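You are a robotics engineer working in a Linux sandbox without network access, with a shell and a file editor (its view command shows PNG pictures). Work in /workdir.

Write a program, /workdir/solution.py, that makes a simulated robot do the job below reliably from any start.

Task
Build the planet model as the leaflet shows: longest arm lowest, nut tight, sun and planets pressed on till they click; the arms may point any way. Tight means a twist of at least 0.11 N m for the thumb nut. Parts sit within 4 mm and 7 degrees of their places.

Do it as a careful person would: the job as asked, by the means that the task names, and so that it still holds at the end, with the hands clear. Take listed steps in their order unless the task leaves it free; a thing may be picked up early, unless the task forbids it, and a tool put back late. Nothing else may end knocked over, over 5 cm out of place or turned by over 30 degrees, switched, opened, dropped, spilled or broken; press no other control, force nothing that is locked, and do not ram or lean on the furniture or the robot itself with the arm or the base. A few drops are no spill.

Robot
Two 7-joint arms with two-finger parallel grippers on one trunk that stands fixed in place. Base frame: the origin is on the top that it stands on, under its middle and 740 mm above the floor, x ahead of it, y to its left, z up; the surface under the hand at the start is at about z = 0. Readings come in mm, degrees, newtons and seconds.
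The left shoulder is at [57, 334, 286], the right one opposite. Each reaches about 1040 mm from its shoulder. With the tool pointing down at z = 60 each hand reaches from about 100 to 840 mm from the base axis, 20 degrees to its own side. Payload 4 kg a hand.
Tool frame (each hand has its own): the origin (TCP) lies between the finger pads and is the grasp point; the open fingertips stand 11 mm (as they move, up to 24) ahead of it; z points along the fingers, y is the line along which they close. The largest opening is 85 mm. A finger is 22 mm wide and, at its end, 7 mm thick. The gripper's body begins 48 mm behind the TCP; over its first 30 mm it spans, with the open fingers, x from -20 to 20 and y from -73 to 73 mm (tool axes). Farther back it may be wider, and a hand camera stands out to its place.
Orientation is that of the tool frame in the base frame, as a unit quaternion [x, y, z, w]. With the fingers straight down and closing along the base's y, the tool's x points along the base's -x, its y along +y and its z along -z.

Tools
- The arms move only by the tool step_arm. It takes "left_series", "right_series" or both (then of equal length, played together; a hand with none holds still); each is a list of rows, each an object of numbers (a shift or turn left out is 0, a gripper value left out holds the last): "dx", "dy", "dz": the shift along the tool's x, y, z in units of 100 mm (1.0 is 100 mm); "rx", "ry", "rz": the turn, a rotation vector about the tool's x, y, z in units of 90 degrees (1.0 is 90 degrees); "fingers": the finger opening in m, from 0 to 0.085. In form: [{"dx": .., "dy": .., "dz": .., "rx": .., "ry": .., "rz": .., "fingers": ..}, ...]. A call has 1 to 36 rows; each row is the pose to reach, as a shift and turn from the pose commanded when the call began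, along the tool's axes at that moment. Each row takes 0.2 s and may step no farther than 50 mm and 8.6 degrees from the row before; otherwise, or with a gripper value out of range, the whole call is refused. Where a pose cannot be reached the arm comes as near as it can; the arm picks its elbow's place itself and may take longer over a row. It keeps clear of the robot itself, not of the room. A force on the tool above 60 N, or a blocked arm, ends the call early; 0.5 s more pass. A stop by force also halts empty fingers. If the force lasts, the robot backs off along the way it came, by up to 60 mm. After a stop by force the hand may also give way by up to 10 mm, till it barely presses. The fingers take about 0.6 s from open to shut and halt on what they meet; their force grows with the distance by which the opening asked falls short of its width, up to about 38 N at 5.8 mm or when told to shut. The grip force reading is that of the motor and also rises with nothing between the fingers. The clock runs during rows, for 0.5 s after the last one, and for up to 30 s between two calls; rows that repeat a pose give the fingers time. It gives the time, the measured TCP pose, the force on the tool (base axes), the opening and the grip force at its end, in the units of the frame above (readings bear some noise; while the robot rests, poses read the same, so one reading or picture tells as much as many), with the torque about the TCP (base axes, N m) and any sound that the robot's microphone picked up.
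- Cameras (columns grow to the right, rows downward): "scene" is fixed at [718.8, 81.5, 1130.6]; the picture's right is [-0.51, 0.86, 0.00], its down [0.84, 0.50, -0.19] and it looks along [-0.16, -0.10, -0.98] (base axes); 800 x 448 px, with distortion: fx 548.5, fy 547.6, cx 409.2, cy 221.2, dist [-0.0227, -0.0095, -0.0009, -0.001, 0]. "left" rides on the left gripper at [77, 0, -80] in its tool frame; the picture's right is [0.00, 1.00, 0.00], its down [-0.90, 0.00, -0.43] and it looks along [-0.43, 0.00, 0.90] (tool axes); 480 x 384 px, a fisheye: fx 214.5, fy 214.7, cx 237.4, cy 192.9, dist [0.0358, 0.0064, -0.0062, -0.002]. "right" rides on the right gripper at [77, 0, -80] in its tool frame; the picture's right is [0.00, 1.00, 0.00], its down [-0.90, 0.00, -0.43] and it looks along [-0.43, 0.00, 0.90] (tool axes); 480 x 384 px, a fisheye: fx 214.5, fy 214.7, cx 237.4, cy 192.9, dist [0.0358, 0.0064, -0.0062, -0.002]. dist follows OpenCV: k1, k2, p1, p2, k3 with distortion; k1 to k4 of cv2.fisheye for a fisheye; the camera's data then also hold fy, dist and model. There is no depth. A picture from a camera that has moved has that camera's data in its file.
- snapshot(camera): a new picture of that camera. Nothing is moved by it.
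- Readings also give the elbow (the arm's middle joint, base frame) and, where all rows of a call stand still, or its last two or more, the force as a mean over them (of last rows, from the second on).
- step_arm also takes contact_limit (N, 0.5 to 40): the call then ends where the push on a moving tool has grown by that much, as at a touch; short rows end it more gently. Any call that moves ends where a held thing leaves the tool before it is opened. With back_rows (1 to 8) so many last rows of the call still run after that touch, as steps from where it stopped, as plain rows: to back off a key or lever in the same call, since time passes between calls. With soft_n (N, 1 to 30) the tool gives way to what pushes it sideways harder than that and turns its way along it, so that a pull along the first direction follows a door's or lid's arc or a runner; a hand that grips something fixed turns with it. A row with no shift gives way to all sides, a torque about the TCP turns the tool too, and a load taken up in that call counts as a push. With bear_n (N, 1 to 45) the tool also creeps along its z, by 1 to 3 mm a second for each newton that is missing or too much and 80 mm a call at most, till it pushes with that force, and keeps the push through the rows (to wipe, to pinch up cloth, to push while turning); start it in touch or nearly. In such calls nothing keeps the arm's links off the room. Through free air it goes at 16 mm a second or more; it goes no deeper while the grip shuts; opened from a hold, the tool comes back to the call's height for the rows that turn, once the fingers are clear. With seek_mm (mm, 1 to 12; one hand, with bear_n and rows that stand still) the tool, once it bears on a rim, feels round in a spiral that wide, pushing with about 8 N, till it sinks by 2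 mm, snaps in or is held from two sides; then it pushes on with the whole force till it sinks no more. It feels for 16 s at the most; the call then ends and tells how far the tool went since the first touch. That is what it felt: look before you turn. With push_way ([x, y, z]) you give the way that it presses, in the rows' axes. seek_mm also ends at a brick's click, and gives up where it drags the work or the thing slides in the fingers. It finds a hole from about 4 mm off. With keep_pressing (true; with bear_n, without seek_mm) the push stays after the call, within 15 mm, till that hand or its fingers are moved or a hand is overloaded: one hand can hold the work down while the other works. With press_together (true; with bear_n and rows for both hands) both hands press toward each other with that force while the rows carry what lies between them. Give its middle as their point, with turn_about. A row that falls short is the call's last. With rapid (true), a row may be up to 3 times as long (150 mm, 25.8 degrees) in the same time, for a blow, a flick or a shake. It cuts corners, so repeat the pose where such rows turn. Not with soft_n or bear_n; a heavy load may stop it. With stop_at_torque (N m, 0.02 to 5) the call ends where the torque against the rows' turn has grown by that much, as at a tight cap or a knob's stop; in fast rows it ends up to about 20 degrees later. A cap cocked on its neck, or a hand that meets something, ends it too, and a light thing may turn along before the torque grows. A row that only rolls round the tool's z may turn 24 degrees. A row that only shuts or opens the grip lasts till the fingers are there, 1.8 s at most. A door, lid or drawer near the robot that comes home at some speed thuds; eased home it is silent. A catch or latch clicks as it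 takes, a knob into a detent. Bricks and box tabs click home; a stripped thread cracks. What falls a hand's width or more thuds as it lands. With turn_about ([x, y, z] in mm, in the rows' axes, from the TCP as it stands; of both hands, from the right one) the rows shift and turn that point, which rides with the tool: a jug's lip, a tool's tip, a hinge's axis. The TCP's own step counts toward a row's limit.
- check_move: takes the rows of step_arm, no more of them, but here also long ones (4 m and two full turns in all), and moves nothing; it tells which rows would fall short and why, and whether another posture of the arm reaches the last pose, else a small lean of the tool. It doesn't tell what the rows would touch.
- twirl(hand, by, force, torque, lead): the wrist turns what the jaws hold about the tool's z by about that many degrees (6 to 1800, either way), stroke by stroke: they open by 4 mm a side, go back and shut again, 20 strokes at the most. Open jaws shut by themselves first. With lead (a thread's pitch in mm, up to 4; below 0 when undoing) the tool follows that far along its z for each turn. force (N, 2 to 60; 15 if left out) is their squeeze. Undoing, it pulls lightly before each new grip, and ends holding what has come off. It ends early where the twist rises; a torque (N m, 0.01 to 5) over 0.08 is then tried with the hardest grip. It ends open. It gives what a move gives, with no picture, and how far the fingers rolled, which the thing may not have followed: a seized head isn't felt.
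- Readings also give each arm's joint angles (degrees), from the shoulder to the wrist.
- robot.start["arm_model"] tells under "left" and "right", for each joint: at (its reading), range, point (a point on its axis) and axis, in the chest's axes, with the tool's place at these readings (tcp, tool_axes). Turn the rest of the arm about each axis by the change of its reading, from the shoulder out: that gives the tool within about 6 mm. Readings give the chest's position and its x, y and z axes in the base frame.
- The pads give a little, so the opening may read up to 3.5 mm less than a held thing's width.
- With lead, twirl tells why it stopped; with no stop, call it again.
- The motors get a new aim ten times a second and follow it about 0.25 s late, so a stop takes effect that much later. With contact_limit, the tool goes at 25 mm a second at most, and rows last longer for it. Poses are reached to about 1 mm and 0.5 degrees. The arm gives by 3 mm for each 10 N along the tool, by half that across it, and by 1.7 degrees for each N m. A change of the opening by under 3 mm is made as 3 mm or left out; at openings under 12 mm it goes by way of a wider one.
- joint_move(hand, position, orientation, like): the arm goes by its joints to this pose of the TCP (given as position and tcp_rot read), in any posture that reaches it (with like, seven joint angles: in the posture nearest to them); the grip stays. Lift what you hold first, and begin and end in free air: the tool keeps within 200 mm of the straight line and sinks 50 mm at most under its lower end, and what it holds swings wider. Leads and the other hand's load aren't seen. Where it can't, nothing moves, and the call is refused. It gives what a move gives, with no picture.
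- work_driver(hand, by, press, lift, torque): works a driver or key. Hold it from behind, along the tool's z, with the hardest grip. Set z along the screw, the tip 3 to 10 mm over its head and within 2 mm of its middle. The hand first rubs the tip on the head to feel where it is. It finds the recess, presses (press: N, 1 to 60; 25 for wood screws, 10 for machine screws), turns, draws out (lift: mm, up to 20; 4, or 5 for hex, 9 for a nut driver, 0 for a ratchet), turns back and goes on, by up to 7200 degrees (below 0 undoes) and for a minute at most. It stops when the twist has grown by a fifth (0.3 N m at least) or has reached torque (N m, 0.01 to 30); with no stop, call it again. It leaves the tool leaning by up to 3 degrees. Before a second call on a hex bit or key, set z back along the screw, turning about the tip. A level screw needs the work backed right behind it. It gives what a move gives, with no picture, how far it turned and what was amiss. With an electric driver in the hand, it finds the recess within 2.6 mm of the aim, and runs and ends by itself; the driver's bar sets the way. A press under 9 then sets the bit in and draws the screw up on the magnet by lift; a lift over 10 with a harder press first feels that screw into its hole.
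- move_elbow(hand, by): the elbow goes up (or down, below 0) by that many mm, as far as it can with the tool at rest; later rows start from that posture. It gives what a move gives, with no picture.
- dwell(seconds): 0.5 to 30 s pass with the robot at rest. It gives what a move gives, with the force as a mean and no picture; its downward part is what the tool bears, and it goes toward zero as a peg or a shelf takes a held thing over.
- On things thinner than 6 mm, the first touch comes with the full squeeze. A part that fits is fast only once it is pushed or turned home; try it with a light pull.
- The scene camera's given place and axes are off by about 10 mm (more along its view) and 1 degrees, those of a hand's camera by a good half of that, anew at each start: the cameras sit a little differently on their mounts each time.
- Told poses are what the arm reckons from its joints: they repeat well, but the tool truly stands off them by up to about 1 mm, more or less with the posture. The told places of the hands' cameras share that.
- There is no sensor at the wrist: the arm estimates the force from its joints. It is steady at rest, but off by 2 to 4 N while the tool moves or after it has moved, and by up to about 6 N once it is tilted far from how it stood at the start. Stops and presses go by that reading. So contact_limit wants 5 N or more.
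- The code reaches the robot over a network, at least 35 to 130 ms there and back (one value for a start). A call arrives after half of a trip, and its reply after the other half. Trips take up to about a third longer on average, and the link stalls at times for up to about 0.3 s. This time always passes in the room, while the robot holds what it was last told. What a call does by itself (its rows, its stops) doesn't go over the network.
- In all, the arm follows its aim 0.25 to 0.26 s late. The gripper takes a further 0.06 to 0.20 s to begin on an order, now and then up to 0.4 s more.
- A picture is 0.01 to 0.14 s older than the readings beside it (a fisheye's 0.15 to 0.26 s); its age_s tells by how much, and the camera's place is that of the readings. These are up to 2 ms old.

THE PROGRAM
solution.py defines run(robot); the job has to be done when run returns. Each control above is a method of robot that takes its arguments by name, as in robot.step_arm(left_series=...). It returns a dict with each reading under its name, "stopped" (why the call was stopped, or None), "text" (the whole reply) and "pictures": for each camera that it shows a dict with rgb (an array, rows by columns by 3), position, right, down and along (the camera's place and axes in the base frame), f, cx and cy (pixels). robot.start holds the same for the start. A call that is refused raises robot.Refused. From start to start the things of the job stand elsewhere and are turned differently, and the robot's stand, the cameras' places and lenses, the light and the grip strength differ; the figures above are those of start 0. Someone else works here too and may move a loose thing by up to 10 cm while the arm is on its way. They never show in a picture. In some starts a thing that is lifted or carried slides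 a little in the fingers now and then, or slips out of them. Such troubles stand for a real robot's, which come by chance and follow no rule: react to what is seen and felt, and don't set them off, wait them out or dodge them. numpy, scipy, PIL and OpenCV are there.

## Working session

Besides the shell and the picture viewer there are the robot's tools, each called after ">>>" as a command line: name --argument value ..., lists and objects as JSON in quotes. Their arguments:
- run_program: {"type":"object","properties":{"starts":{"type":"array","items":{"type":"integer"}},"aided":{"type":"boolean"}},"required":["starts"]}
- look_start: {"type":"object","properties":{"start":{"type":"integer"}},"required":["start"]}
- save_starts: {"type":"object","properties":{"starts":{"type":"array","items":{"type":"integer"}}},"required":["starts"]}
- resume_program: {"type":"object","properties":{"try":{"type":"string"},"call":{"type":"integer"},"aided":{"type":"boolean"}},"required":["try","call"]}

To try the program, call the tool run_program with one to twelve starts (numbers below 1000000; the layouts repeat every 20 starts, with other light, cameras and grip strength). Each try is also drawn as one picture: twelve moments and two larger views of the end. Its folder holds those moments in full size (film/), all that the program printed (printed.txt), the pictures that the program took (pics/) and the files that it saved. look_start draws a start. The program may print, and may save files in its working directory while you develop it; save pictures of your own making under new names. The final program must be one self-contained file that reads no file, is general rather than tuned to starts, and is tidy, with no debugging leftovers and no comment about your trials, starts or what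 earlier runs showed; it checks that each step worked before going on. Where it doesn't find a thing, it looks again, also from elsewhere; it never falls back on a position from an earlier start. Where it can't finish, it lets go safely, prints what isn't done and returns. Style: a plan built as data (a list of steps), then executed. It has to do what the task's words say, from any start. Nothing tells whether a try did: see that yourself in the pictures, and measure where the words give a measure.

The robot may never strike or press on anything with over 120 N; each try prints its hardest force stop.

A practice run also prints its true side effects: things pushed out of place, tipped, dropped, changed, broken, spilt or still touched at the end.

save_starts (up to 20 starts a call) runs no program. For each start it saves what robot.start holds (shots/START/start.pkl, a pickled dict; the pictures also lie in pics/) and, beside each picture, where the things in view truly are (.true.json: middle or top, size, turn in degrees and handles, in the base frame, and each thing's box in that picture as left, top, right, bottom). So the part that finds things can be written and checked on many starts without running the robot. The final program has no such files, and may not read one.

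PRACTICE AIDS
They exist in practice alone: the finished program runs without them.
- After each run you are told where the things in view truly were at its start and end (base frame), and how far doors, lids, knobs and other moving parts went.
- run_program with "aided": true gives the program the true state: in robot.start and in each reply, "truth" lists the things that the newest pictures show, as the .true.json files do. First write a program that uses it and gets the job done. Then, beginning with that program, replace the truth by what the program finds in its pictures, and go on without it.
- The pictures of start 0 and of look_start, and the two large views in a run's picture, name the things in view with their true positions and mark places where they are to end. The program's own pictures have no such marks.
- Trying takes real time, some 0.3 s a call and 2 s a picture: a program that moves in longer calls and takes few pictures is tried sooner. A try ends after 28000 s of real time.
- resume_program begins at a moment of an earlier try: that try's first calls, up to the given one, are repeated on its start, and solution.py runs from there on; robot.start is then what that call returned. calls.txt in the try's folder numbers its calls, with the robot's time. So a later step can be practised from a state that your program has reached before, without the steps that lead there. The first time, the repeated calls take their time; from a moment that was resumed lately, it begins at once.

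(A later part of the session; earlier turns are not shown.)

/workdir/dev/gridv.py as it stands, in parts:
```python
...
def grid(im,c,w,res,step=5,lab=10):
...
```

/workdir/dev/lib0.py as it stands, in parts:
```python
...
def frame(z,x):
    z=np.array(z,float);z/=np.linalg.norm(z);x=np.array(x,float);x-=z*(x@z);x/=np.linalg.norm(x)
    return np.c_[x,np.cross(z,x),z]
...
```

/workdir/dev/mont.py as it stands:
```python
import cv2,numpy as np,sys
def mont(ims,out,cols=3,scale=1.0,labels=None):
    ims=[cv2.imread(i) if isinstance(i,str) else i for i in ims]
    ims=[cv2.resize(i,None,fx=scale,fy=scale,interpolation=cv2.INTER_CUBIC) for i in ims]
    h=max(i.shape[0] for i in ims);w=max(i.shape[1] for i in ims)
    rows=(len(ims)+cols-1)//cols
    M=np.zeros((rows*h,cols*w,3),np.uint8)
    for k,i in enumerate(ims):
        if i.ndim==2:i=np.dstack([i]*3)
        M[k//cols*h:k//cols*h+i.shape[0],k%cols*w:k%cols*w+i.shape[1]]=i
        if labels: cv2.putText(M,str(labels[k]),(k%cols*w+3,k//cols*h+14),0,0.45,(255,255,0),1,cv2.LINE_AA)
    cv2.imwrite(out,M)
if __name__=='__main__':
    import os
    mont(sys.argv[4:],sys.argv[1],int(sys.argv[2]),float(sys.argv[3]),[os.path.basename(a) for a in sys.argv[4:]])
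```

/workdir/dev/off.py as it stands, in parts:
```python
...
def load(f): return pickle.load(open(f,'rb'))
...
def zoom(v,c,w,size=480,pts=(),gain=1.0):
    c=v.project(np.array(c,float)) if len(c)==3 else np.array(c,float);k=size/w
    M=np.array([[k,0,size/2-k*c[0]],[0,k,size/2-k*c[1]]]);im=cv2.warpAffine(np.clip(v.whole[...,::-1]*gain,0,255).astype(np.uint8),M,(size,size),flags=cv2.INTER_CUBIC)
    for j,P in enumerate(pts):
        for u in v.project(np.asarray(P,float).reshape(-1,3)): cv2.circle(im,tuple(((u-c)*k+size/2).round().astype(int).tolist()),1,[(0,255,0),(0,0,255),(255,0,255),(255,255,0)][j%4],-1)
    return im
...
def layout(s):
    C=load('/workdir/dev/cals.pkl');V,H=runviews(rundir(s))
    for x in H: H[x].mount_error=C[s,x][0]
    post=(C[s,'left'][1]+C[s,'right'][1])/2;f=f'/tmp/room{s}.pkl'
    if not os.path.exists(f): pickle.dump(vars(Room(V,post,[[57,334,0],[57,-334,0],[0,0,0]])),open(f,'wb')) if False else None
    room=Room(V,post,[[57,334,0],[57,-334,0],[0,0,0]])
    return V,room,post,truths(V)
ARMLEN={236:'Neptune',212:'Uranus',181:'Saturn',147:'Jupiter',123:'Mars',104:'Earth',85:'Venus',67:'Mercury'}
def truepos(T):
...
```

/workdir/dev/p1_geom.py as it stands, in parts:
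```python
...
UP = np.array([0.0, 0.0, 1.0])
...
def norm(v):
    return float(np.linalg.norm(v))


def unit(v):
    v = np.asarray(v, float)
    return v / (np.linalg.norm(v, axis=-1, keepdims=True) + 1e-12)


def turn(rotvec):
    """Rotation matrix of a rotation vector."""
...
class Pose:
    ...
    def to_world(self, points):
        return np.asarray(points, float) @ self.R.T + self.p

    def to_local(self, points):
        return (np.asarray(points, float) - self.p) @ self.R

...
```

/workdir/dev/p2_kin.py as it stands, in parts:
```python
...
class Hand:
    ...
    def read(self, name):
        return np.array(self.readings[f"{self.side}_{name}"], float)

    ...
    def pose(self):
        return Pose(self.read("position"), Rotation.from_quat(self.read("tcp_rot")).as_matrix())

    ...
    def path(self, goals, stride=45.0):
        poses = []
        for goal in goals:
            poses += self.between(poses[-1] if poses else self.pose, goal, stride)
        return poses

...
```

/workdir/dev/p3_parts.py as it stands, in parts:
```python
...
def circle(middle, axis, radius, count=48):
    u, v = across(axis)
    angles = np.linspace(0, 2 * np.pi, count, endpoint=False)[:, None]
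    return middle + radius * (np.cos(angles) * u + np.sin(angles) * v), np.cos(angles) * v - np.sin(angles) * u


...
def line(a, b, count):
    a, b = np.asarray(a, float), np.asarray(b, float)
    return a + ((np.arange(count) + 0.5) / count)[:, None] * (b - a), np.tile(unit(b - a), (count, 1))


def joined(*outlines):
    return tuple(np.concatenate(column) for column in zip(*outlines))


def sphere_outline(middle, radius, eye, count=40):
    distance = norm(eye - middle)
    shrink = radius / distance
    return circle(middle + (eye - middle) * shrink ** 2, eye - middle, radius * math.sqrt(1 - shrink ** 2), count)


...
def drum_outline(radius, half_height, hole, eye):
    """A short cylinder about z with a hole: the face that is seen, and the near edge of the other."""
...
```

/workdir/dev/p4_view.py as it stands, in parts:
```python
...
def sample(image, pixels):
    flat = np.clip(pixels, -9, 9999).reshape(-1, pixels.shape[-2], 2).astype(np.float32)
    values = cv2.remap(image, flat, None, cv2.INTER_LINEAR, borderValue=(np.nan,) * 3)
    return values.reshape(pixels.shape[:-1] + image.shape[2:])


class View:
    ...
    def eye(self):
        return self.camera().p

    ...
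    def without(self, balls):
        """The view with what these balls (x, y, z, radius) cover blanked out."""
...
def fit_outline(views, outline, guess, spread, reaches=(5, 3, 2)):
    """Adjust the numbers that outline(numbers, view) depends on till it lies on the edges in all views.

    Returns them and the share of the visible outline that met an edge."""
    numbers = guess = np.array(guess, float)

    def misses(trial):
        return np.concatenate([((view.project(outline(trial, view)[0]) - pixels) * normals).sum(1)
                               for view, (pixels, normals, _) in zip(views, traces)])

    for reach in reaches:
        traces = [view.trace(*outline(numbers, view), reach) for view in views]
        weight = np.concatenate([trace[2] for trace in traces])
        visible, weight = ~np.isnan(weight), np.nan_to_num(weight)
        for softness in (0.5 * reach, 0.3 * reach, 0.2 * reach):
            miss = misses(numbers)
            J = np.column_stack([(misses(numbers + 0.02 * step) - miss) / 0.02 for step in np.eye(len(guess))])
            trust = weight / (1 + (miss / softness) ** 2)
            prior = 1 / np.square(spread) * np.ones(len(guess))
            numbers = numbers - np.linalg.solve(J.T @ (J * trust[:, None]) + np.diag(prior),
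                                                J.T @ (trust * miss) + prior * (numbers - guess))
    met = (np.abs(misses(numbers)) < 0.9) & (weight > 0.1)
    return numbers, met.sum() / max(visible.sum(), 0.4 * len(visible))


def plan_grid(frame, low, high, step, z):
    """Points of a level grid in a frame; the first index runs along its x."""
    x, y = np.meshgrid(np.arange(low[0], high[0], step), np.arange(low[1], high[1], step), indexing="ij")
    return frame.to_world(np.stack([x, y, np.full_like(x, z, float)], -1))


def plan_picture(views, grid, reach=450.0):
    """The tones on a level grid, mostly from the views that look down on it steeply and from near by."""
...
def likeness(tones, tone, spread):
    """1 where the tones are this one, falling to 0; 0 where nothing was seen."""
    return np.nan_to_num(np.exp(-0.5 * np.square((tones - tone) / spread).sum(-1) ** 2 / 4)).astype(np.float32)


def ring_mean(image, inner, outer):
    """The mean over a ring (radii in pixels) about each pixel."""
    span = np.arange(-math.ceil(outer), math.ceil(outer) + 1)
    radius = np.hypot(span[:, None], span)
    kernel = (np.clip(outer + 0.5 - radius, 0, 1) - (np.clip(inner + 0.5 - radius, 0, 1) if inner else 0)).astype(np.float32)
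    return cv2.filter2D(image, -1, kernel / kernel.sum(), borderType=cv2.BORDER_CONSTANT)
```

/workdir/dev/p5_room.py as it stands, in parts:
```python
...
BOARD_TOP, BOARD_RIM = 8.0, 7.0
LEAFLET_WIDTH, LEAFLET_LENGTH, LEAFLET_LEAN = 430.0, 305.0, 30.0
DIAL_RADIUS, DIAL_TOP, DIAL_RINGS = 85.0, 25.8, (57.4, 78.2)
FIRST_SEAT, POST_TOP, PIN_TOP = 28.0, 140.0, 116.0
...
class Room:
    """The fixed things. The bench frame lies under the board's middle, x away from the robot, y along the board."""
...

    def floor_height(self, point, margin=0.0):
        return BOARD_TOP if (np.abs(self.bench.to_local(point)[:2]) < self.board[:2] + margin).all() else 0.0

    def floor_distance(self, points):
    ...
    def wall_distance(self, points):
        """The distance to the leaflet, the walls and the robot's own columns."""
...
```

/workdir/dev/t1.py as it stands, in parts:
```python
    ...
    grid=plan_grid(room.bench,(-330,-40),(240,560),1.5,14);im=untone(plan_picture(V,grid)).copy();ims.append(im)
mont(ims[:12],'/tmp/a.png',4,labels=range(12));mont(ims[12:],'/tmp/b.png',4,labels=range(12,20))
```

```bash
cd /workdir/dev; cat > p6_model.py <<'E'

# ---------------------------------------------------------------- the model's parts, and finding them

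BRASS, BRASS_SPREAD = (0.1, 0.25, -0.76), (0.7, 0.08, 0.15)
HUB_RADIUS, HUB_HEIGHT, BAR_WIDTH = 25.0, 9.1, 12.0
PIN_FOOT = PIN_TOP - 6.0
PLAN_STEP = 1.5


class Plan:
    """The top seen from above, at several heights over the table or the board, without the things that are known."""

    def __init__(self, views, room, known, middle, reach):
        self.views = [view.without(np.concatenate([known, room.leaflet_filling()])) for view in views]
        middle = room.bench.to_local(middle)[:2]
        self.grid = plan_grid(room.bench, np.maximum(middle - reach, np.maximum(room.table[0], -room.board[:2] - 260) - 30),
                              np.minimum(middle + reach, room.table[1] + 30), PLAN_STEP, 0.0)
        self.grid[..., 2] = room.floor_height(self.grid)
        self.free, self.pictures = room.wall_distance(self.grid) > 0, {}

    def tones(self, height):
        if height not in self.pictures:
            self.pictures[height] = plan_picture(self.views, self.grid + UP * height, 330)
        return np.where(self.free[..., None], self.pictures[height], np.float32("nan"))

    def peaks(self, score, least, apart):
        """The places where a score is at its highest, best first."""
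        cells = np.argwhere((score > least) & (score == ndimage.maximum_filter(score, 2 * int(apart / PLAN_STEP) + 1)))
        return sorted(((score[tuple(cell)], self.grid[tuple(cell)]) for cell in cells), key=lambda peak: -peak[0])

    def take_out(self, part):
        for x, y, z, radius in part.filling()[part.filling()[:, 2] < 45]:
            cell = (np.array([x, y, 0]) - self.grid[0, 0])[:2] @ np.array([self.grid[1, 0] - self.grid[0, 0], self.grid[0, 1] - self.grid[0, 0]])[:, :2].T
            row, column = (cell / PLAN_STEP ** 2).round().astype(int).tolist()
            cv2.circle(self.free.view(np.uint8), (column, row), round((radius + 1.5) / PLAN_STEP), 0, -1)


def disc(image, inner, outer):
    return ring_mean(image, inner / PLAN_STEP, outer / PLAN_STEP)


def ring_filling(radius, size, count):
    return np.column_stack([circle(np.zeros(3), UP, radius, count)[0], np.full(count, size)])


class Part:
    """A piece of the model. Its frame lies in the middle of its body, with z along its hole."""

    round_about_z = True

    def __init__(self, name, radius, half_height, tone, spread):
        self.name, self.radius, self.half_height, self.tone, self.spread = name, radius, half_height, tone, spread
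        self.balls = np.array([[0, 0, 0, radius]])
        self.pose = self.holder = self.grip = None
        self.mounted = False

    def filling(self, pose=None):
        """Balls (x, y, z, radius) that fill the part."""
        return np.column_stack([(pose or self.pose).to_world(self.balls[:, :3]), self.balls[:, 3]])

    def match(self, plan):
        """How much each place of the plan looks like this part, and the height for which that holds."""
        height = min((9, 13, 24), key=lambda level: abs(level - self.seen_height))
        like = likeness(plan.tones(height), self.tone, self.spread)
        return disc(like, self.hole and self.hole + 1.5, 0.85 * self.radius) - 1.5 * disc(like, self.radius + 2, self.radius + 5)

    def candidates(self, plan):
        return [(score, Pose(spot + UP * self.half_height)) for score, spot in plan.peaks(self.match(plan), 0.15, self.radius)]


class Ball(Part):
    hole = 0

    def __init__(self, name, radius, tone, spread):
        super().__init__(name, radius, radius - 0.3, tone, spread)
        self.seen_height = radius

    def outline(self, eye):
        return sphere_outline(np.zeros(3), self.radius, eye)


class Ring(Part):
    def __init__(self, name, radius, half_height, hole, tone, spread):
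        super().__init__(name, radius, half_height, tone, spread)
        self.hole, self.seen_height = hole, 2 * half_height
        self.balls = ring_filling(radius - half_height + 1, half_height, 10)

    def outline(self, eye):
        return drum_outline(self.radius, self.half_height, self.hole, eye)


class Arm(Part):
    """The bar runs along x; at its end the riser carries the pin for the planet."""

    round_about_z, hole, seen_height = False, 4.5, HUB_HEIGHT

    def __init__(self, name, level, reach, tone, spread):
        super().__init__(name, HUB_RADIUS, HUB_HEIGHT / 2, BRASS, BRASS_SPREAD)
        self.reach, self.bar_tone, self.bar_spread = reach, tone, spread
        self.seat = FIRST_SEAT + (level + 0.5) * HUB_HEIGHT
        self.pin = np.array([reach, 0, PIN_TOP - self.seat])
        bar = [(x, y, 0, 3) for x in np.arange(reach + 3, HUB_RADIUS, -5) for y in (-3, 3)]
        riser = [(reach, 0, z, 3) for z in np.arange(self.pin[2] - 3, 3, -4)]
        self.balls = np.concatenate([ring_filling(20.5, 4.5, 22), ring_filling(12, 4.5, 10), bar, riser])

    def outline(self, eye):
        end = self.reach + 6
        bar = [line((HUB_RADIUS + 3, y, z), (end - 1, y, z), int(min(end - HUB_RADIUS, 100) / 4))
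               for y in (-6, 6) for z in [-2.5 if eye[1] * y > 36 else 2.5]]
        return joined(drum_outline(HUB_RADIUS, self.half_height, self.hole, eye), *bar)

    def candidates(self, plan):
        """Brass hubs, each with the heading in which a bar of this arm's colour leaves it."""
        bar = likeness(plan.tones(9), self.bar_tone, self.bar_spread)
        origin, axes = plan.grid[0, 0], np.array([plan.grid[0, 1] - plan.grid[0, 0], plan.grid[1, 0] - plan.grid[0, 0]])
        angles, found = np.arange(0, 360, 1.5), []
        spokes = np.array([[[(x, y, 0) for x in np.linspace(HUB_RADIUS + 3, self.reach + 3, 30)] for y in (-3, 3, -10, 10)]])
        spokes = np.concatenate([spokes @ turn(UP * angle).T for angle in angles])
        for score, spot in plan.peaks(self.match(plan), 0.3, HUB_RADIUS):
            cells = (spot + spokes - origin)[..., :2] @ axes[:, :2].T / PLAN_STEP ** 2
            along = np.nan_to_num(sample(bar, cells)).mean(-1) @ [0.5, 0.5, -0.5, -0.5]
            found.append((score * along.max(), Pose(spot + UP * self.half_height, turn(UP * angles[along.argmax()]))))
        return sorted((entry for entry in found if entry[0] > 0.1), key=lambda entry: -entry[0])


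def model_parts():
    planets = {  # radius, pin's distance from the post, tone, spread of the tone
        "Neptune": (10.3, 205, (-0.1, 0.14, 0.68), (0.7, 0.15, 0.2)),
        "Uranus": (10.3, 181, (0.1, -0.64, 0.0), (0.7, 0.2, 0.12)),
        "Saturn": (19.8, 150, (0.2, 0.21, -0.68), (0.7, 0.08, 0.2)),
        "Jupiter": (15.3, 116, (0.1, 0.53, -0.47), (0.7, 0.12, 0.15)),
        "Mars": (7.8, 92, (-0.2, 0.83, -0.08), (0.7, 0.25, 0.15)),
        "Earth": (9.3, 73, (-0.15, -0.44, 0.35), (0.7, 0.2, 0.4)),
        "Venus": (8.6, 54, (0.6, 0.06, -0.02), (0.35, 0.08, 0.1)),
        "Mercury": (7.3, 36, (-0.46, 0.33, -0.29), (0.35, 0.08, 0.12))}
    parts = [Arm(f"{name} arm", level, reach, tone, spread) for level, (name, (_, reach, tone, spread)) in enumerate(planets.items())]
    parts += [Ball("sun", 24.0, (0.1, 0.4, -1.3), (0.7, 0.2, 0.4))]
    parts += [Ball(name, radius, tone, spread) for name, (radius, _, tone, spread) in planets.items()]
    parts += [Ring("collar", 10.8, 6.0, 4.5, (-0.05, 0.24, -0.68), (0.7, 0.08, 0.16)),
              Ring("nut", 13.6, 7.0, 4.5, (-0.8, 0.0, 0.03), (0.35, 0.1, 0.12))]
    return {part.name: part for part in parts}
E
python3 - <<'E'
s=open('p5_room.py').read()
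s=s.replace('''    def floor_height(self, point, margin=0.0):
        return BOARD_TOP if (np.abs(self.bench.to_local(point)[:2]) < self.board[:2] + margin).all() else 0.0
''','''    def leaflet_filling(self):
        spots = itertools.product(np.arange(-LEAFLET_WIDTH / 2 + 6, LEAFLET_WIDTH / 2, 11), np.arange(6, LEAFLET_LENGTH, 11))
        points = self.leaflet.to_world([(0, y, z) for y, z in spots])
        return np.column_stack([points, np.full(len(points), 8.0)])

    def floor_height(self, points, margin=0.0):
        return BOARD_TOP * (np.abs(self.bench.to_local(points)[..., :2]) < self.board[:2] + margin).all(-1)
''')
open('p5_room.py','w').write(s)
s=open('off.py').read()
s=s.replace("""    if not os.path.exists(f): pickle.dump(vars(Room(V,post,[[57,334,0],[57,-334,0],[0,0,0]])),open(f,'wb')) if False else None
    room=Room(V,post,[[57,334,0],[57,-334,0],[0,0,0]])
""","""    room=Room.__new__(Room);vars(room).update(load(f)[0])
""")
s+='''
def dialballs(post):
    g=[(x,y,DIAL_TOP-6,8) for x in range(-80,81,8) for y in range(-80,81,8) if x*x+y*y<80**2]+[(0,0,z,5) for z in range(28,141,4)]
    return np.array(g,float)+[*post,0]
'''
open('off.py','w').write(s)
E
cat > t.py <<'E'
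exec(open('off.py').read())
res={}
for s in map(int,sys.argv[1:]):
    t0=time.time();V,room,post,T=layout(s);P=truepos(T);parts=model_parts()
    plan=Plan(V,room,dialballs(post),post,700);line_=[]
    for p in parts.values():
        c=p.candidates(plan)
        if not c: line_.append(f'{p.name}:NONE');continue
        p.pose=c[0][1];plan.take_out(p)
        e=norm((p.pose.p-P[p.name][0])[:2]) if p.name in P else -1
        res[s,p.name]=(p.pose.p,p.pose.R,[x[0] for x in c[:2]])
        if e>4 or c[0][0]<0.5 or (len(c)>1 and c[1][0]>0.5*c[0][0]): line_.append(f'{p.name}:{e:.0f} {[round(float(x[0]),2) for x in c[:2]]}')
    print(s,round(time.time()-t0),'; '.join(line_))
pickle.dump(res,open(f'/tmp/det{sys.argv[1]}.pkl','wb'))
E
python3 t.py 0 1 2 3 4 5 6 7 8 9 > /tmp/o1 & python3 t.py 10 11 12 13 14 15 16 17 18 19 > /tmp/o2; wait; cat /tmp/o1 /tmp/o2
```

```text
0 6 Saturn arm:2 [0.37]; Mercury arm:1 [0.5]; Venus:-1 [0.89, 0.46]; Mercury:-1 [0.65, 0.48]; collar:1 [0.62, 0.35]; nut:-1 [0.48, 0.2]
1 7 Mercury:-1 [0.36, 0.35]; nut:-1 [0.48, 0.45]
2 5 Mercury arm:1 [0.38]; Venus:-1 [0.85, 0.56]; Mercury:-1 [0.59, 0.42]; collar:2 [0.57, 0.35]; nut:-1 [0.24, 0.21]
3 6 Saturn arm:1 [0.45, 0.11]; Mercury:-1 [0.45, 0.38]; nut:-1 [0.22, 0.21]
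4 5 Saturn arm:2 [0.33]; Mercury:-1 [0.39, 0.38]
5 7 Saturn arm:4 [0.88, 0.16]; Mercury arm:2 [0.42]; Saturn:3 [0.67, 0.33]; Venus:-1 [0.86, 0.5]; Mercury:-1 [0.74, 0.38]; nut:-1 [0.63, 0.48]
6 7 Mercury arm:2 [0.45]; Mercury:-1 [0.66, 0.37]
7 7 Venus:-1 [0.9, 0.55]; Mercury:-1 [0.45, 0.44]; nut:-1 [0.46, 0.4]
8 5 Mercury:-1 [0.38, 0.37]; nut:-1 [0.46, 0.22]
9 6 Venus:-1 [0.9, 0.66]; Mercury:-1 [0.41, 0.41]; nut:-1 [0.4, 0.33]
10 6 Saturn arm:2 [0.45]; Mercury arm:2 [0.41]; Venus:-1 [0.8, 0.49]; Mercury:-1 [0.69, 0.41]; nut:-1 [0.23, 0.21]
11 6 Saturn arm:1 [0.26, 0.1]; Venus:-1 [0.8, 0.4]; Mercury:-1 [0.79, 0.44]; nut:-1 [0.24, 0.22]
12 6 Jupiter arm:8 [0.59]; Saturn:6 [0.46, 0.33]; Mercury:-1 [0.71, 0.39]; nut:-1 [0.3, 0.21]
13 5 Mercury arm:2 [0.46]; Venus:-1 [0.9, 0.54]; Mercury:-1 [0.76, 0.4]; nut:-1 [0.23, 0.23]
14 7 Mercury:-1 [0.4, 0.39]; nut:-1 [0.49, 0.35]
15 5 Mercury arm:2 [0.36]; Saturn:9 [0.5, 0.35]; Venus:-1 [0.84, 0.62]; Mercury:-1 [0.59, 0.45]; nut:-1 [0.5, 0.22]
16 7 Mercury arm:2 [0.31]; Venus:-1 [0.85, 0.6]; nut:-1 [0.52, 0.49]
17 5 Saturn arm:3 [0.43, 0.11]; Venus:-1 [0.92, 0.47]; nut:-1 [0.24, 0.24]
18 5 Neptune arm:6 [0.9]; Saturn arm:1 [0.49, 0.18]; Mercury arm:0 [0.44]; Saturn:8 [0.46, 0.24]; Venus:-1 [0.78, 0.41]; Mercury:-1 [0.33, 0.33]; collar:2 [0.63, 0.34]; nut:-1 [0.26, 0.25]
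19 5 Saturn arm:1 [0.49]; Venus:-1 [0.65, 0.49]; Mercury:-1 [0.44, 0.39]; collar:3 [0.69, 0.35]; nut:-1 [0.33, 0.3]
```

```bash
cd /workdir/dev; cat > t.py <<'E'
exec(open('off.py').read())
res={**load('/tmp/det0.pkl'),**load('/tmp/det10.pkl')}
rows={n:[] for n in ('sun','Saturn','Venus','Mercury','nut')}
for s in range(20):
    V,room,post,T=layout(s)
    for n in rows:
        p=res[s,n][0];v=max(V,key=lambda v:unit(v.eye-p)[2]**6/norm(v.eye-p)**2*np.isfinite(v.tones(p[None])[0,0]))
        im=zoom(v,p,56 if n in('sun','Saturn') else 36,130,gain=1.4);cv2.putText(im,str(s),(2,12),0,0.45,(0,255,255));rows[n].append(im)
        if n!='Saturn': res[s,n]=np.nanmean(v.tones(circle(p,UP,8 if n=='nut' else 3,12)[0]),0)
cv2.imwrite('/tmp/a.png',np.vstack([np.hstack(r[i:i+10]) for r in rows.values() for i in (0,10)]))
for n in('sun','Venus','Mercury','nut'): print(n,' '.join('(%.2f,%.2f,%.2f)'%tuple(res[s,n]) for s in range(20)))
E
python3 t.py
```

```text
sun (0.19,0.33,-1.01) (0.09,0.45,-0.92) (0.27,0.30,-1.03) (0.09,0.38,-1.01) (0.05,0.41,-0.99) (0.04,0.38,-1.01) (0.15,0.30,-1.01) (0.29,0.38,-0.88) (0.12,0.33,-1.00) (0.11,0.28,-1.08) (0.07,0.29,-1.10) (0.22,0.33,-1.09) (0.17,0.31,-0.96) (0.19,0.37,-0.93) (0.25,0.30,-1.01) (0.02,0.31,-1.09) (0.14,0.33,-0.99) (0.01,0.40,-1.05) (0.04,0.31,-1.27) (0.07,0.36,-0.98)
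Venus (0.37,0.06,-0.03) (0.46,0.08,-0.08) (0.46,0.09,-0.10) (0.49,0.08,-0.06) (0.37,0.06,-0.04) (0.51,0.08,-0.07) (0.35,0.06,-0.04) (0.60,0.08,-0.06) (0.56,0.09,-0.08) (0.40,0.06,-0.04) (0.42,0.06,-0.06) (0.53,0.06,-0.03) (0.36,0.08,-0.07) (0.30,0.08,-0.07) (0.42,0.07,-0.05) (0.68,0.07,-0.05) (0.42,0.08,-0.07) (0.46,0.07,-0.05) (0.50,0.10,-0.11) (0.45,0.07,-0.06)
Mercury (-0.41,0.34,-0.23) (-0.14,0.24,-0.29) (-0.48,0.28,-0.16) (-0.55,0.27,-0.32) (-0.56,0.24,-0.32) (-0.33,0.32,-0.24) (-0.37,0.31,-0.20) (-0.55,0.27,-0.33) (-0.45,0.29,-0.19) (-0.74,0.31,-0.41) (-0.48,0.30,-0.23) (-0.30,0.36,-0.26) (-0.32,0.32,-0.22) (-0.40,0.34,-0.25) (-0.56,0.26,-0.39) (-0.35,0.28,-0.19) (-0.35,0.33,-0.26) (-0.36,0.34,-0.25) (-0.31,0.25,-0.33) (-0.68,0.25,-0.26)
nut (-0.47,0.03,0.03) (0.46,0.06,-0.05) (-0.20,-0.00,0.02) (-0.18,-0.00,0.02) (-1.03,0.03,0.04) (-1.05,0.05,-0.01) (-0.50,0.03,0.03) (-0.53,0.05,-0.05) (-0.55,0.03,0.03) (-0.43,0.04,-0.05) (-0.35,-0.00,0.01) (-0.51,0.00,0.01) (-0.30,0.01,0.00) (-0.32,0.07,-0.03) (-0.57,0.05,-0.05) (-0.57,0.04,0.02) (-0.62,0.03,-0.06) (-0.26,-0.01,0.01) (-0.27,-0.02,0.01) (-0.58,-0.02,0.01)
```

View /tmp/a.png

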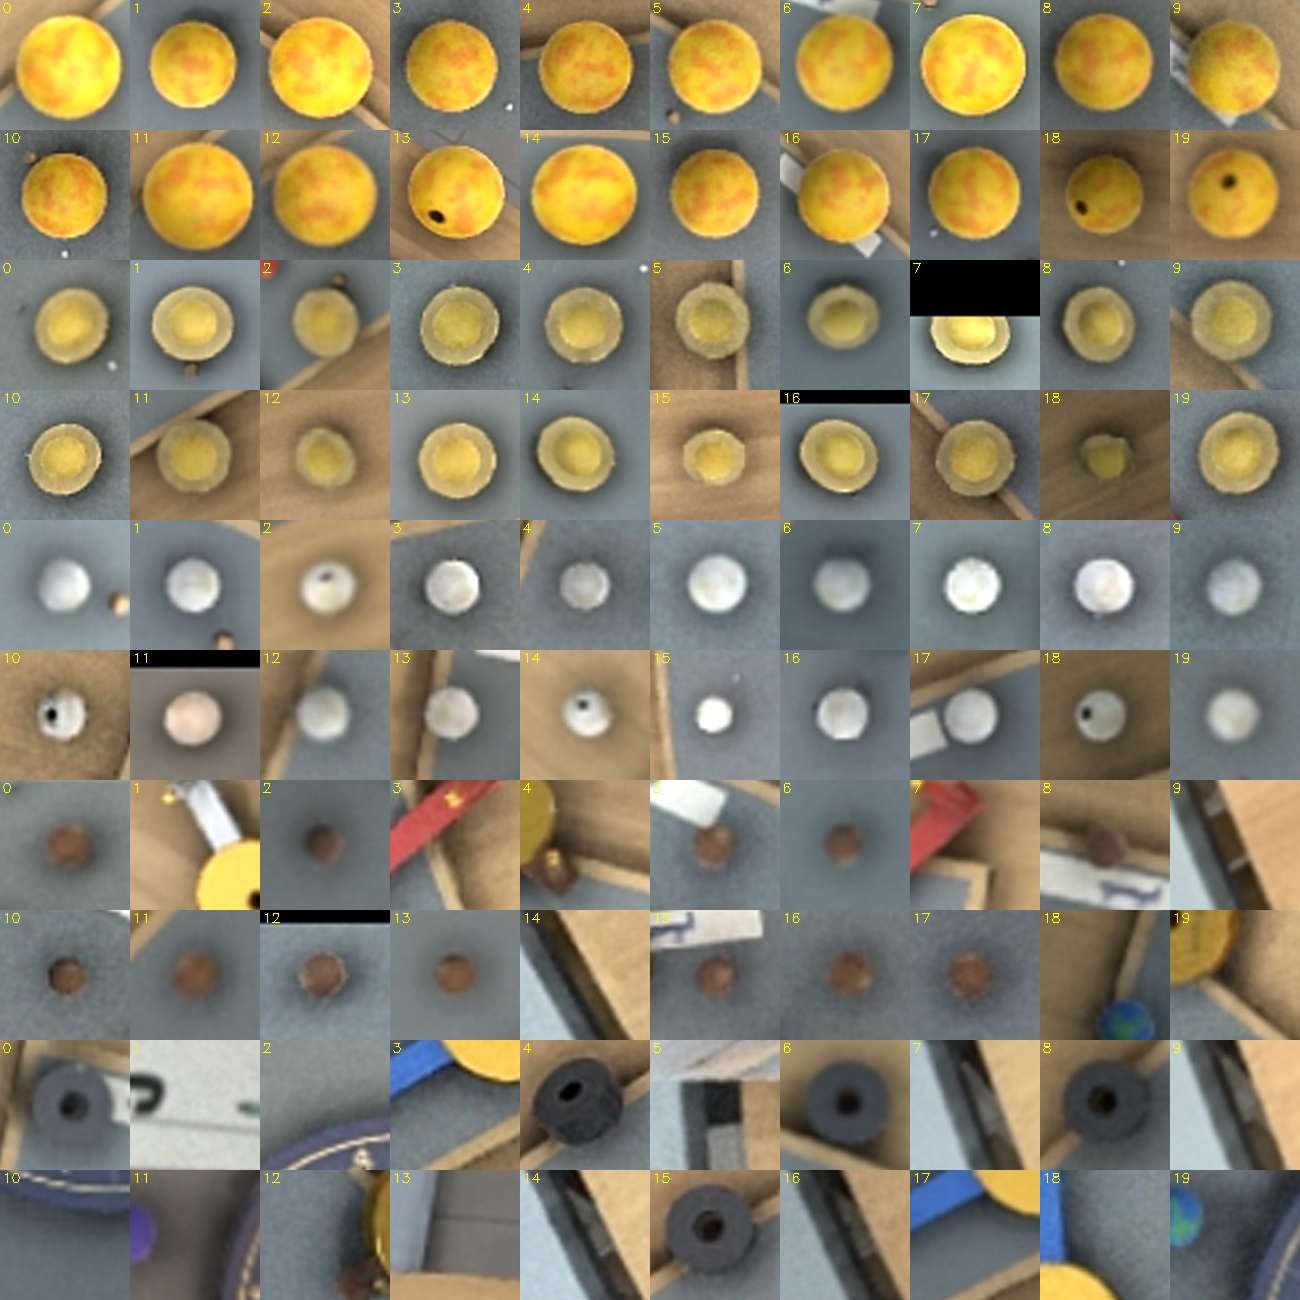

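```bash
cd /workdir/dev; python3 - <<'E'
s=open('p6_model.py').read()
old=s[s.index("    def match(self, plan):"):s.index("    def candidates(self, plan):")]
new='''    def match(self, plan):
        """How much each place of the plan has this part's colour and hole, and differs from all that is round it."""
        tones = plan.tones(min((9, 13, 24), key=lambda level: abs(level - self.seen_height)))
        body = (self.hole and self.hole + 1.5, 0.8 * self.radius)
        inside, near = seen_mean(tones, *body), seen_mean(tones, 0, 2)
        shifts = (circle(np.zeros(3), UP, (self.radius + 4) / PLAN_STEP, 12)[0][:, :2]).round().astype(int)
        differs = [np.linalg.norm((np.roll(near, shift, (0, 1)) - inside) / (0.35, 0.15, 0.2), axis=-1) for shift in shifts]
        score = disc(likeness(tones, self.tone, self.spread), *body) * np.sort(np.nan_to_num(differs, nan=0.6).clip(0, 1), 0)[1:4].mean(0)
        return score * np.clip(0.5 + np.nan_to_num(inside - near)[..., 0], 0.5, 1) if self.hole else score

'''
s=s.replace(old,new)
s=s.replace('''def ring_filling(''','''def seen_mean(tones, inner, outer):
    seen = disc(np.isfinite(tones).astype(np.float32), inner, outer)
    return disc(np.nan_to_num(tones), inner, outer) / np.where(seen > 0.4, seen, np.float32("nan"))


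def ring_filling(''')
s=s.replace("(0.6, 0.06, -0.02), (0.35, 0.08, 0.1)","(0.55, 0.07, -0.04), (0.45, 0.08, 0.1)")
s=s.replace("(-0.46, 0.33, -0.29), (0.35, 0.08, 0.12)","(-0.45, 0.31, -0.24), (0.45, 0.08, 0.11)")
s=s.replace("(0.1, 0.4, -1.3), (0.7, 0.2, 0.4)","(0.1, 0.35, -1.05), (0.7, 0.18, 0.25)")
s=s.replace("(-0.8, 0.0, 0.03), (0.35, 0.1, 0.12)","(-0.7, 0.03, 0.02), (0.5, 0.07, 0.08)")
s=s.replace("""        self.grid = plan_grid(room.bench, np.maximum(middle - reach, np.maximum(room.table[0], -room.board[:2] - 260) - 30),
                              np.minimum(middle + reach, room.table[1] + 30), PLAN_STEP, 0.0)
""","""        self.grid = plan_grid(room.bench, np.maximum(middle - reach, np.maximum(room.table[0], -room.board[:2] - 260) - 30),
                              np.minimum(middle + reach, room.table[1] + 30), PLAN_STEP, 0.0)
        local = room.bench.to_local(self.grid)[..., :2]
        self.on_top = ((local > room.table[0]) & (local < room.table[1])).all(-1)
""")
s=s.replace("np.argwhere((score > least) &","np.argwhere(self.on_top & (score > least) &")
s=s.replace("self.match(plan), 0.3, HUB_RADIUS","self.match(plan), 0.2, HUB_RADIUS")
open('p6_model.py','w').write(s)
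E
cat > tdet.py <<'E'
exec(open('off.py').read())
res={}
for s in map(int,sys.argv[1:]):
    t0=time.time();V,room,post,T=layout(s);P=truepos(T);parts=model_parts()
    plan=Plan(V,room,dialballs(post),post,700);line_=[]
    for p in parts.values():
        c=p.candidates(plan)
        if not c: line_.append(f'{p.name}:NONE');continue
        p.pose=c[0][1];plan.take_out(p)
        e=norm((p.pose.p-P[p.name][0])[:2]) if p.name in P else -1
        res[s,p.name]=(p.pose.p,p.pose.R,[x[0] for x in c[:2]])
        if e>4 or c[0][0]<0.4 or (len(c)>1 and c[1][0]>0.5*c[0][0]): line_.append(f'{p.name}:{e:.0f} {[round(float(x[0]),2) for x in c[:2]]}')
    print(s,round(time.time()-t0),'; '.join(line_))
pickle.dump(res,open(f'/tmp/det{sys.argv[1]}.pkl','wb'))
E
python3 tdet.py 0 1 2 3 4 5 6 7 8 9 > /tmp/o1 & python3 tdet.py 10 11 12 13 14 15 16 17 18 19 > /tmp/o2; wait; cat /tmp/o1 /tmp/o2
cat > t.py <<'E'
exec(open('off.py').read())
res={**load('/tmp/det0.pkl'),**load('/tmp/det10.pkl')}
rows={n:[] for n in ('Mercury','nut','collar')}
for s in range(20):
    V,room,post,T=layout(s)
    for n in rows:
        if (s,n) not in res: rows[n].append(np.zeros((130,130,3),np.uint8));continue
        p=res[s,n][0];v=max(V,key=lambda v:unit(v.eye-p)[2]**6/norm(v.eye-p)**2*np.isfinite(v.tones(p[None])[0,0]))
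        im=zoom(v,p,56 if n in('sun','Saturn') else 36,130,gain=1.4);cv2.putText(im,str(s),(2,12),0,0.45,(0,255,255));rows[n].append(im)
cv2.imwrite('/tmp/a.png',np.vstack([np.hstack(r[i:i+10]) for r in rows.values() for i in (0,10)]))
E
python3 t.py
```

```text
0 10 Saturn:2 [0.84, 0.48]; Venus:-1 [1.0, 0.67]; Mercury:-1 [0.88, 0.74]; collar:9 [0.43]
1 12 Venus:-1 [0.99, 0.72]; Mercury:-1 [0.73, 0.66]
2 9 Mercury arm:3 [0.33]; Saturn:4 [0.88, 0.56]; Venus:-1 [0.96, 0.69]; Mercury:-1 [0.85, 0.74]; nut:-1 [0.63, 0.4]
3 10 Neptune arm:4 [0.95]; Venus:-1 [0.99, 0.72]; Mercury:-1 [0.91, 0.59]
4 9 Venus:-1 [1.0, 0.77]; Mercury:-1 [0.69, 0.66]
5 11 Saturn arm:5 [0.96, 0.17]; Mercury arm:1 [0.36, 0.11]; Saturn:5 [0.9, 0.38]; Venus:-1 [1.0, 0.73]; Mercury:-1 [0.92, 0.8]; nut:-1 [0.49, 0.43]
6 11 Neptune arm:5 [0.83]; Mercury arm:1 [0.37]; Venus:-1 [0.99, 0.68]; Mercury:-1 [0.89, 0.73]; nut:-1 [0.99, 0.66]
7 10 Saturn:2 [0.88, 0.51]; Venus:-1 [1.0, 0.99]; Mercury:-1 [0.95, 0.63]
8 9 Venus:-1 [1.0, 0.79]; Mercury:-1 [0.77, 0.65]
9 11 Venus:-1 [0.99, 0.97]; Mercury:-1 [0.71, 0.71]
10 10 Mercury arm:2 [0.37, 0.11]; Saturn:2 [0.86, 0.51]; Venus:-1 [0.9, 0.72]; Mercury:-1 [0.9, 0.72]
11 10 Saturn:3 [0.89, 0.51]; Venus:-1 [1.0, 0.73]; Mercury:-1 [0.95, 0.69]; collar:4 [0.98, 0.18]; nut:-1 [0.44, 0.34]
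12 9 Jupiter arm:8 [0.6]; Saturn:5 [0.9, 0.37]; Venus:-1 [0.99, 0.69]; Mercury:-1 [0.91, 0.6]; nut:-1 [0.48, 0.4]
13 9 Saturn:1 [0.85, 0.55]; Venus:-1 [0.98, 0.74]; Mercury:-1 [0.94, 0.56]
14 11 Neptune arm:4 [0.73]; Saturn:4 [0.88, 0.49]; Venus:-1 [0.97, 0.73]; Mercury:-1 [0.7, 0.59]
15 10 Mercury arm:2 [0.32]; Saturn:7 [0.91, 0.39]; Venus:-1 [1.0, 0.81]; Mercury:-1 [0.84, 0.81]
16 11 Mercury arm:2 [0.29, 0.13]; Venus:-1 [0.99, 0.94]; Mercury:-1 [0.95, 0.6]; nut:-1 [0.39, 0.39]
17 9 Venus:-1 [1.0, 0.72]; Mercury:-1 [0.97, 0.63]
18 9 Neptune arm:4 [0.91]; Mercury arm:2 [0.32]; Saturn:5 [0.93, 0.46]; Venus:-1 [0.93, 0.71]; Mercury:-1 [0.99, 0.72]; collar:8 [0.48, 0.18]
19 10 Neptune arm:4 [0.93]; Saturn arm:5 [0.52, 0.11]; Mars arm:6 [0.9, 0.18]; Saturn:2 [0.84, 0.48]; Venus:-1 [1.0, 0.69]; Mercury:-1 [0.63, 0.53]; nut:-1 [0.4, 0.27]
```

View /tmp/a.png

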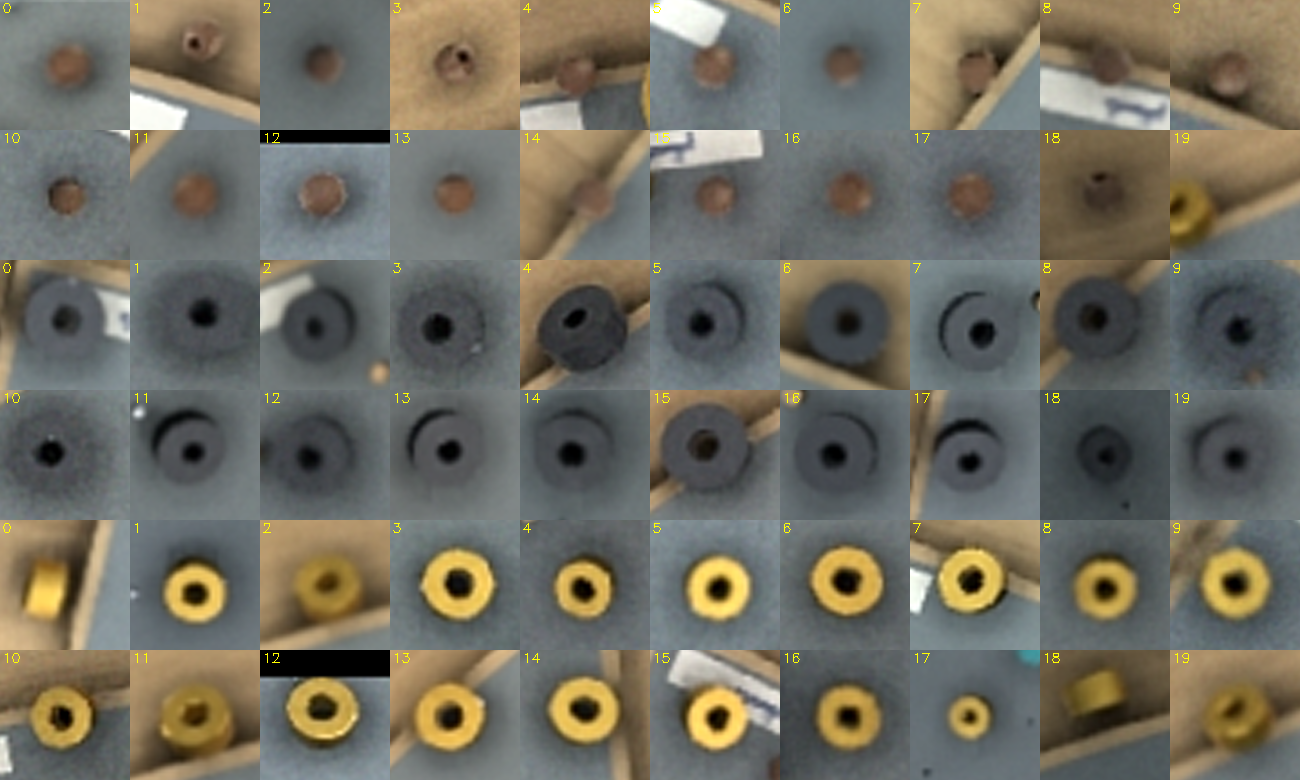

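```bash
cd /workdir/dev; python3 - <<'E'
s=open('p4_view.py').read()
s=s.replace('''def plan_grid(''','''def fit_pose(views, outline, pose, spread, reaches=(5, 3, 2)):
    """Shift and turn a pose till the outline that belongs to it fits; outline(eye) is in the pose's own frame."""
    shapes = {view: outline(pose.to_local(view.eye)) for view in views}

    def moved(numbers):
        return Pose(pose.p + numbers[:3], turn(numbers[3:]) @ pose.R)

    def placed(numbers, view):
        trial = moved(numbers)
        return trial.to_world(shapes[view][0]), shapes[view][1] @ trial.R.T

    numbers, quality = fit_outline(views, placed, np.zeros(6), spread, reaches)
    return moved(numbers), quality


def best_views(views, point, count):
    """The views that show a point most steeply and from nearest."""
    around = circle(point, UP, 10, 8)[0]
    merit = [unit(view.eye - point)[2] ** 4 / norm(view.eye - point) * np.isfinite(view.tones(around)).mean() ** 2 for view in views]
    return [views[i] for i in np.argsort(merit)[::-1][:count] if merit[i] > 0.15 * max(merit)]


def plan_grid(''',1)
s=s.replace('''    met = (np.abs(misses(numbers)) < 0.9) & (weight > 0.1)
''','''    met = np.sqrt(weight) / (1 + (misses(numbers) / 0.9) ** 4)
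''')
open('p4_view.py','w').write(s)
E
cat > t.py <<'E'
exec(open('off.py').read())
res={**load('/tmp/det0.pkl'),**load('/tmp/det10.pkl')}
ims=[]
for s in map(int,sys.argv[1:]):
    V,room,post,T=layout(s);parts=model_parts()
    plan=Plan(V,room,dialballs(post),post,700)
    for p in parts.values():
        if p.name in('Venus','Mercury','nut'):
            c=p.candidates(plan)[:4];o=[]
            for sc,pose in c:
                vs=best_views(plan.views,pose.p,3);f,q=fit_pose(vs,p.outline,pose,(4,4,2,.01,.01,.01) if p.hole==0 else (4,4,2,5,5,.01),(3,2,1.5));o.append('%.2f/%.2f'%(sc,q))
                if p.name=='Mercury':
                    im=zoom(vs[0],f.p,36,100,gain=1.4);cv2.putText(im,f'{s} '+o[-1],(2,12),0,0.4,(0,255,255));ims.append(im)
            print(s,p.name,*o,end=' | ')
        if (s,p.name) in res: p.pose=Pose(*res[s,p.name][:2]);plan.take_out(p)
    print()
mont(ims,12,f'/tmp/m{sys.argv[1]}.png') if False else pickle.dump(ims,open(f'/tmp/m{sys.argv[1]}.pkl','wb'))
E
python3 t.py 0 1 2 3 4 5 6 7 8 9 > /tmp/o1 & python3 t.py 10 11 12 13 14 15 16 17 18 19 > /tmp/o2; wait; cat /tmp/o1 /tmp/o2; cat mont.py
python3 - <<'E'
import pickle,numpy as np,cv2
I=pickle.load(open('/tmp/m0.pkl','rb'))+pickle.load(open('/tmp/m10.pkl','rb'));I+=[I[0]*0]*(-len(I)%12)
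cv2.imwrite('/tmp/a.png',np.vstack([np.hstack(I[i:i+12]) for i in range(0,len(I),12)]))
E
```

```text
0 Venus 1.00/0.97 0.67/0.30 0.59/0.54 0.46/0.29 | 0 Mercury 0.88/0.79 0.74/0.41 0.71/0.40 0.51/0.43 | 0 nut 0.71/0.69 0.21/0.11 0.20/0.12 0.19/0.17 | 
1 Venus 0.99/0.88 0.72/0.38 0.66/0.46 0.51/0.38 | 1 Mercury 0.73/0.41 0.66/0.40 0.61/0.41 0.52/0.36 | 1 nut 0.51/0.57 0.24/0.16 0.22/0.08 0.22/0.16 | 
2 Venus 0.96/0.86 0.69/0.50 0.57/0.36 0.47/0.32 | 2 Mercury 0.85/0.74 0.74/0.46 0.68/0.31 0.65/0.43 | 2 nut 0.63/0.67 0.40/0.24 0.21/0.16 0.20/0.24 | 
3 Venus 0.99/0.86 0.72/0.52 0.71/0.40 0.53/0.46 | 3 Mercury 0.91/0.64 0.59/0.52 0.57/0.45 0.55/0.44 | 3 nut 0.69/0.52 0.19/0.25 0.19/0.24 0.19/0.19 | 
4 Venus 1.00/0.98 0.77/0.50 0.72/0.54 0.52/0.61 | 4 Mercury 0.69/0.63 0.66/0.41 0.65/0.39 0.60/0.42 | 4 nut 0.74/0.52 0.21/0.18 0.20/0.25 0.20/0.27 | 
5 Venus 1.00/0.90 0.73/0.52 0.73/0.43 0.50/0.44 | 5 Mercury 0.92/0.67 0.80/0.47 0.63/0.39 0.58/0.39 | 5 nut 0.49/0.80 0.43/0.32 0.41/0.26 0.40/0.25 | 
6 Venus 0.99/0.92 0.68/0.45 0.49/0.35 0.45/0.33 | 6 Mercury 0.89/0.64 0.73/0.34 0.69/0.38 0.66/0.30 | 6 nut 0.99/0.84 0.66/0.12 0.26/0.15 0.24/0.25 | 
7 Venus 1.00/0.93 0.99/0.46 0.86/0.40 0.48/0.36 | 7 Mercury 0.95/0.81 0.63/0.35 0.58/0.32 0.56/0.47 | 7 nut 0.48/0.74 0.23/0.16 0.20/0.13 0.20/0.20 | 
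8 Venus 1.00/0.88 0.79/0.54 0.70/0.25 0.59/0.30 | 8 Mercury 0.77/0.56 0.65/0.44 0.64/0.41 0.61/0.36 | 8 nut 0.88/0.59 0.20/0.15 0.19/0.16 0.19/0.19 | 
9 Venus 0.99/0.90 0.97/0.52 0.42/0.25 0.41/0.28 | 9 Mercury 0.71/0.73 0.71/0.51 0.54/0.44 0.54/0.36 | 9 nut 0.54/0.67 0.23/0.12 0.22/0.16 0.22/0.20 | 
10 Venus 0.90/0.80 0.72/0.44 0.68/0.49 0.53/0.48 | 10 Mercury 0.90/0.92 0.72/0.44 0.70/0.44 0.62/0.28 | 10 nut 0.59/0.51 0.24/0.18 0.23/0.22 0.23/0.16 | 
11 Venus 1.00/0.92 0.73/0.42 0.70/0.36 0.51/0.30 | 11 Mercury 0.95/0.59 0.69/0.36 0.67/0.41 0.63/0.49 | 11 nut 0.44/0.51 0.34/0.25 0.21/0.15 0.21/0.11 | 
12 Venus 0.99/0.91 0.69/0.38 0.65/0.45 0.53/0.40 | 12 Mercury 0.91/0.74 0.60/0.52 0.58/0.44 0.49/0.51 | 12 nut 0.48/0.60 0.40/0.37 0.22/0.16 0.21/0.20 | 
13 Venus 0.98/0.87 0.74/0.41 0.67/0.46 0.50/0.45 | 13 Mercury 0.94/0.88 0.56/0.48 0.55/0.31 0.51/0.40 | 13 nut 0.48/0.65 0.20/0.23 0.20/0.15 0.20/0.19 | 
14 Venus 0.97/0.91 0.73/0.48 0.73/0.42 0.69/0.48 | 14 Mercury 0.70/0.45 0.59/0.46 0.59/0.37 0.52/0.51 | 14 nut 0.51/0.61 0.22/0.18 0.22/0.16 0.21/0.25 | 
15 Venus 1.00/0.89 0.81/0.62 0.75/0.45 0.63/0.45 | 15 Mercury 0.84/0.69 0.81/0.44 0.71/0.37 0.67/0.29 | 15 nut 0.72/0.81 0.26/0.24 0.22/0.15 0.20/0.16 | 
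16 Venus 0.99/0.88 0.94/0.47 0.74/0.33 0.45/0.41 | 16 Mercury 0.95/0.66 0.60/0.36 0.57/0.31 0.54/0.22 | 16 nut 0.39/0.80 0.39/0.20 0.24/0.13 0.21/0.28 | 
17 Venus 1.00/0.96 0.72/0.49 0.70/0.51 0.53/0.44 | 17 Mercury 0.97/0.68 0.63/0.41 0.49/0.31 0.49/0.37 | 17 nut 0.64/0.85 0.21/0.13 0.21/0.16 0.20/0.16 | 
18 Venus 0.93/0.86 0.71/0.40 0.69/0.46 0.52/0.41 | 18 Mercury 0.99/0.65 0.72/0.35 0.64/0.36 0.63/0.34 | 18 nut 0.54/0.79 0.22/0.18 0.19/0.17 0.19/0.13 | 
19 Venus 1.00/0.76 0.69/0.24 0.67/0.37 0.49/0.41 | 19 Mercury 0.63/0.46 0.53/0.45 0.51/0.42 0.48/0.47 | 19 nut 0.40/0.70 0.27/0.13 0.26/0.20 0.24/0.21 | 
import cv2,numpy as np,sys
def mont(ims,out,cols=3,scale=1.0,labels=None):
    ims=[cv2.imread(i) if isinstance(i,str) else i for i in ims]
    ims=[cv2.resize(i,None,fx=scale,fy=scale,interpolation=cv2.INTER_CUBIC) for i in ims]
    h=max(i.shape[0] for i in ims);w=max(i.shape[1] for i in ims)
    rows=(len(ims)+cols-1)//cols
    M=np.zeros((rows*h,cols*w,3),np.uint8)
    for k,i in enumerate(ims):
        if i.ndim==2:i=np.dstack([i]*3)
        M[k//cols*h:k//cols*h+i.shape[0],k%cols*w:k%cols*w+i.shape[1]]=i
        if labels: cv2.putText(M,str(labels[k]),(k%cols*w+3,k//cols*h+14),0,0.45,(255,255,0),1,cv2.LINE_AA)
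    cv2.imwrite(out,M)
if __name__=='__main__':
    import os
    mont(sys.argv[4:],sys.argv[1],int(sys.argv[2]),float(sys.argv[3]),[os.path.basename(a) for a in sys.argv[4:]])
```

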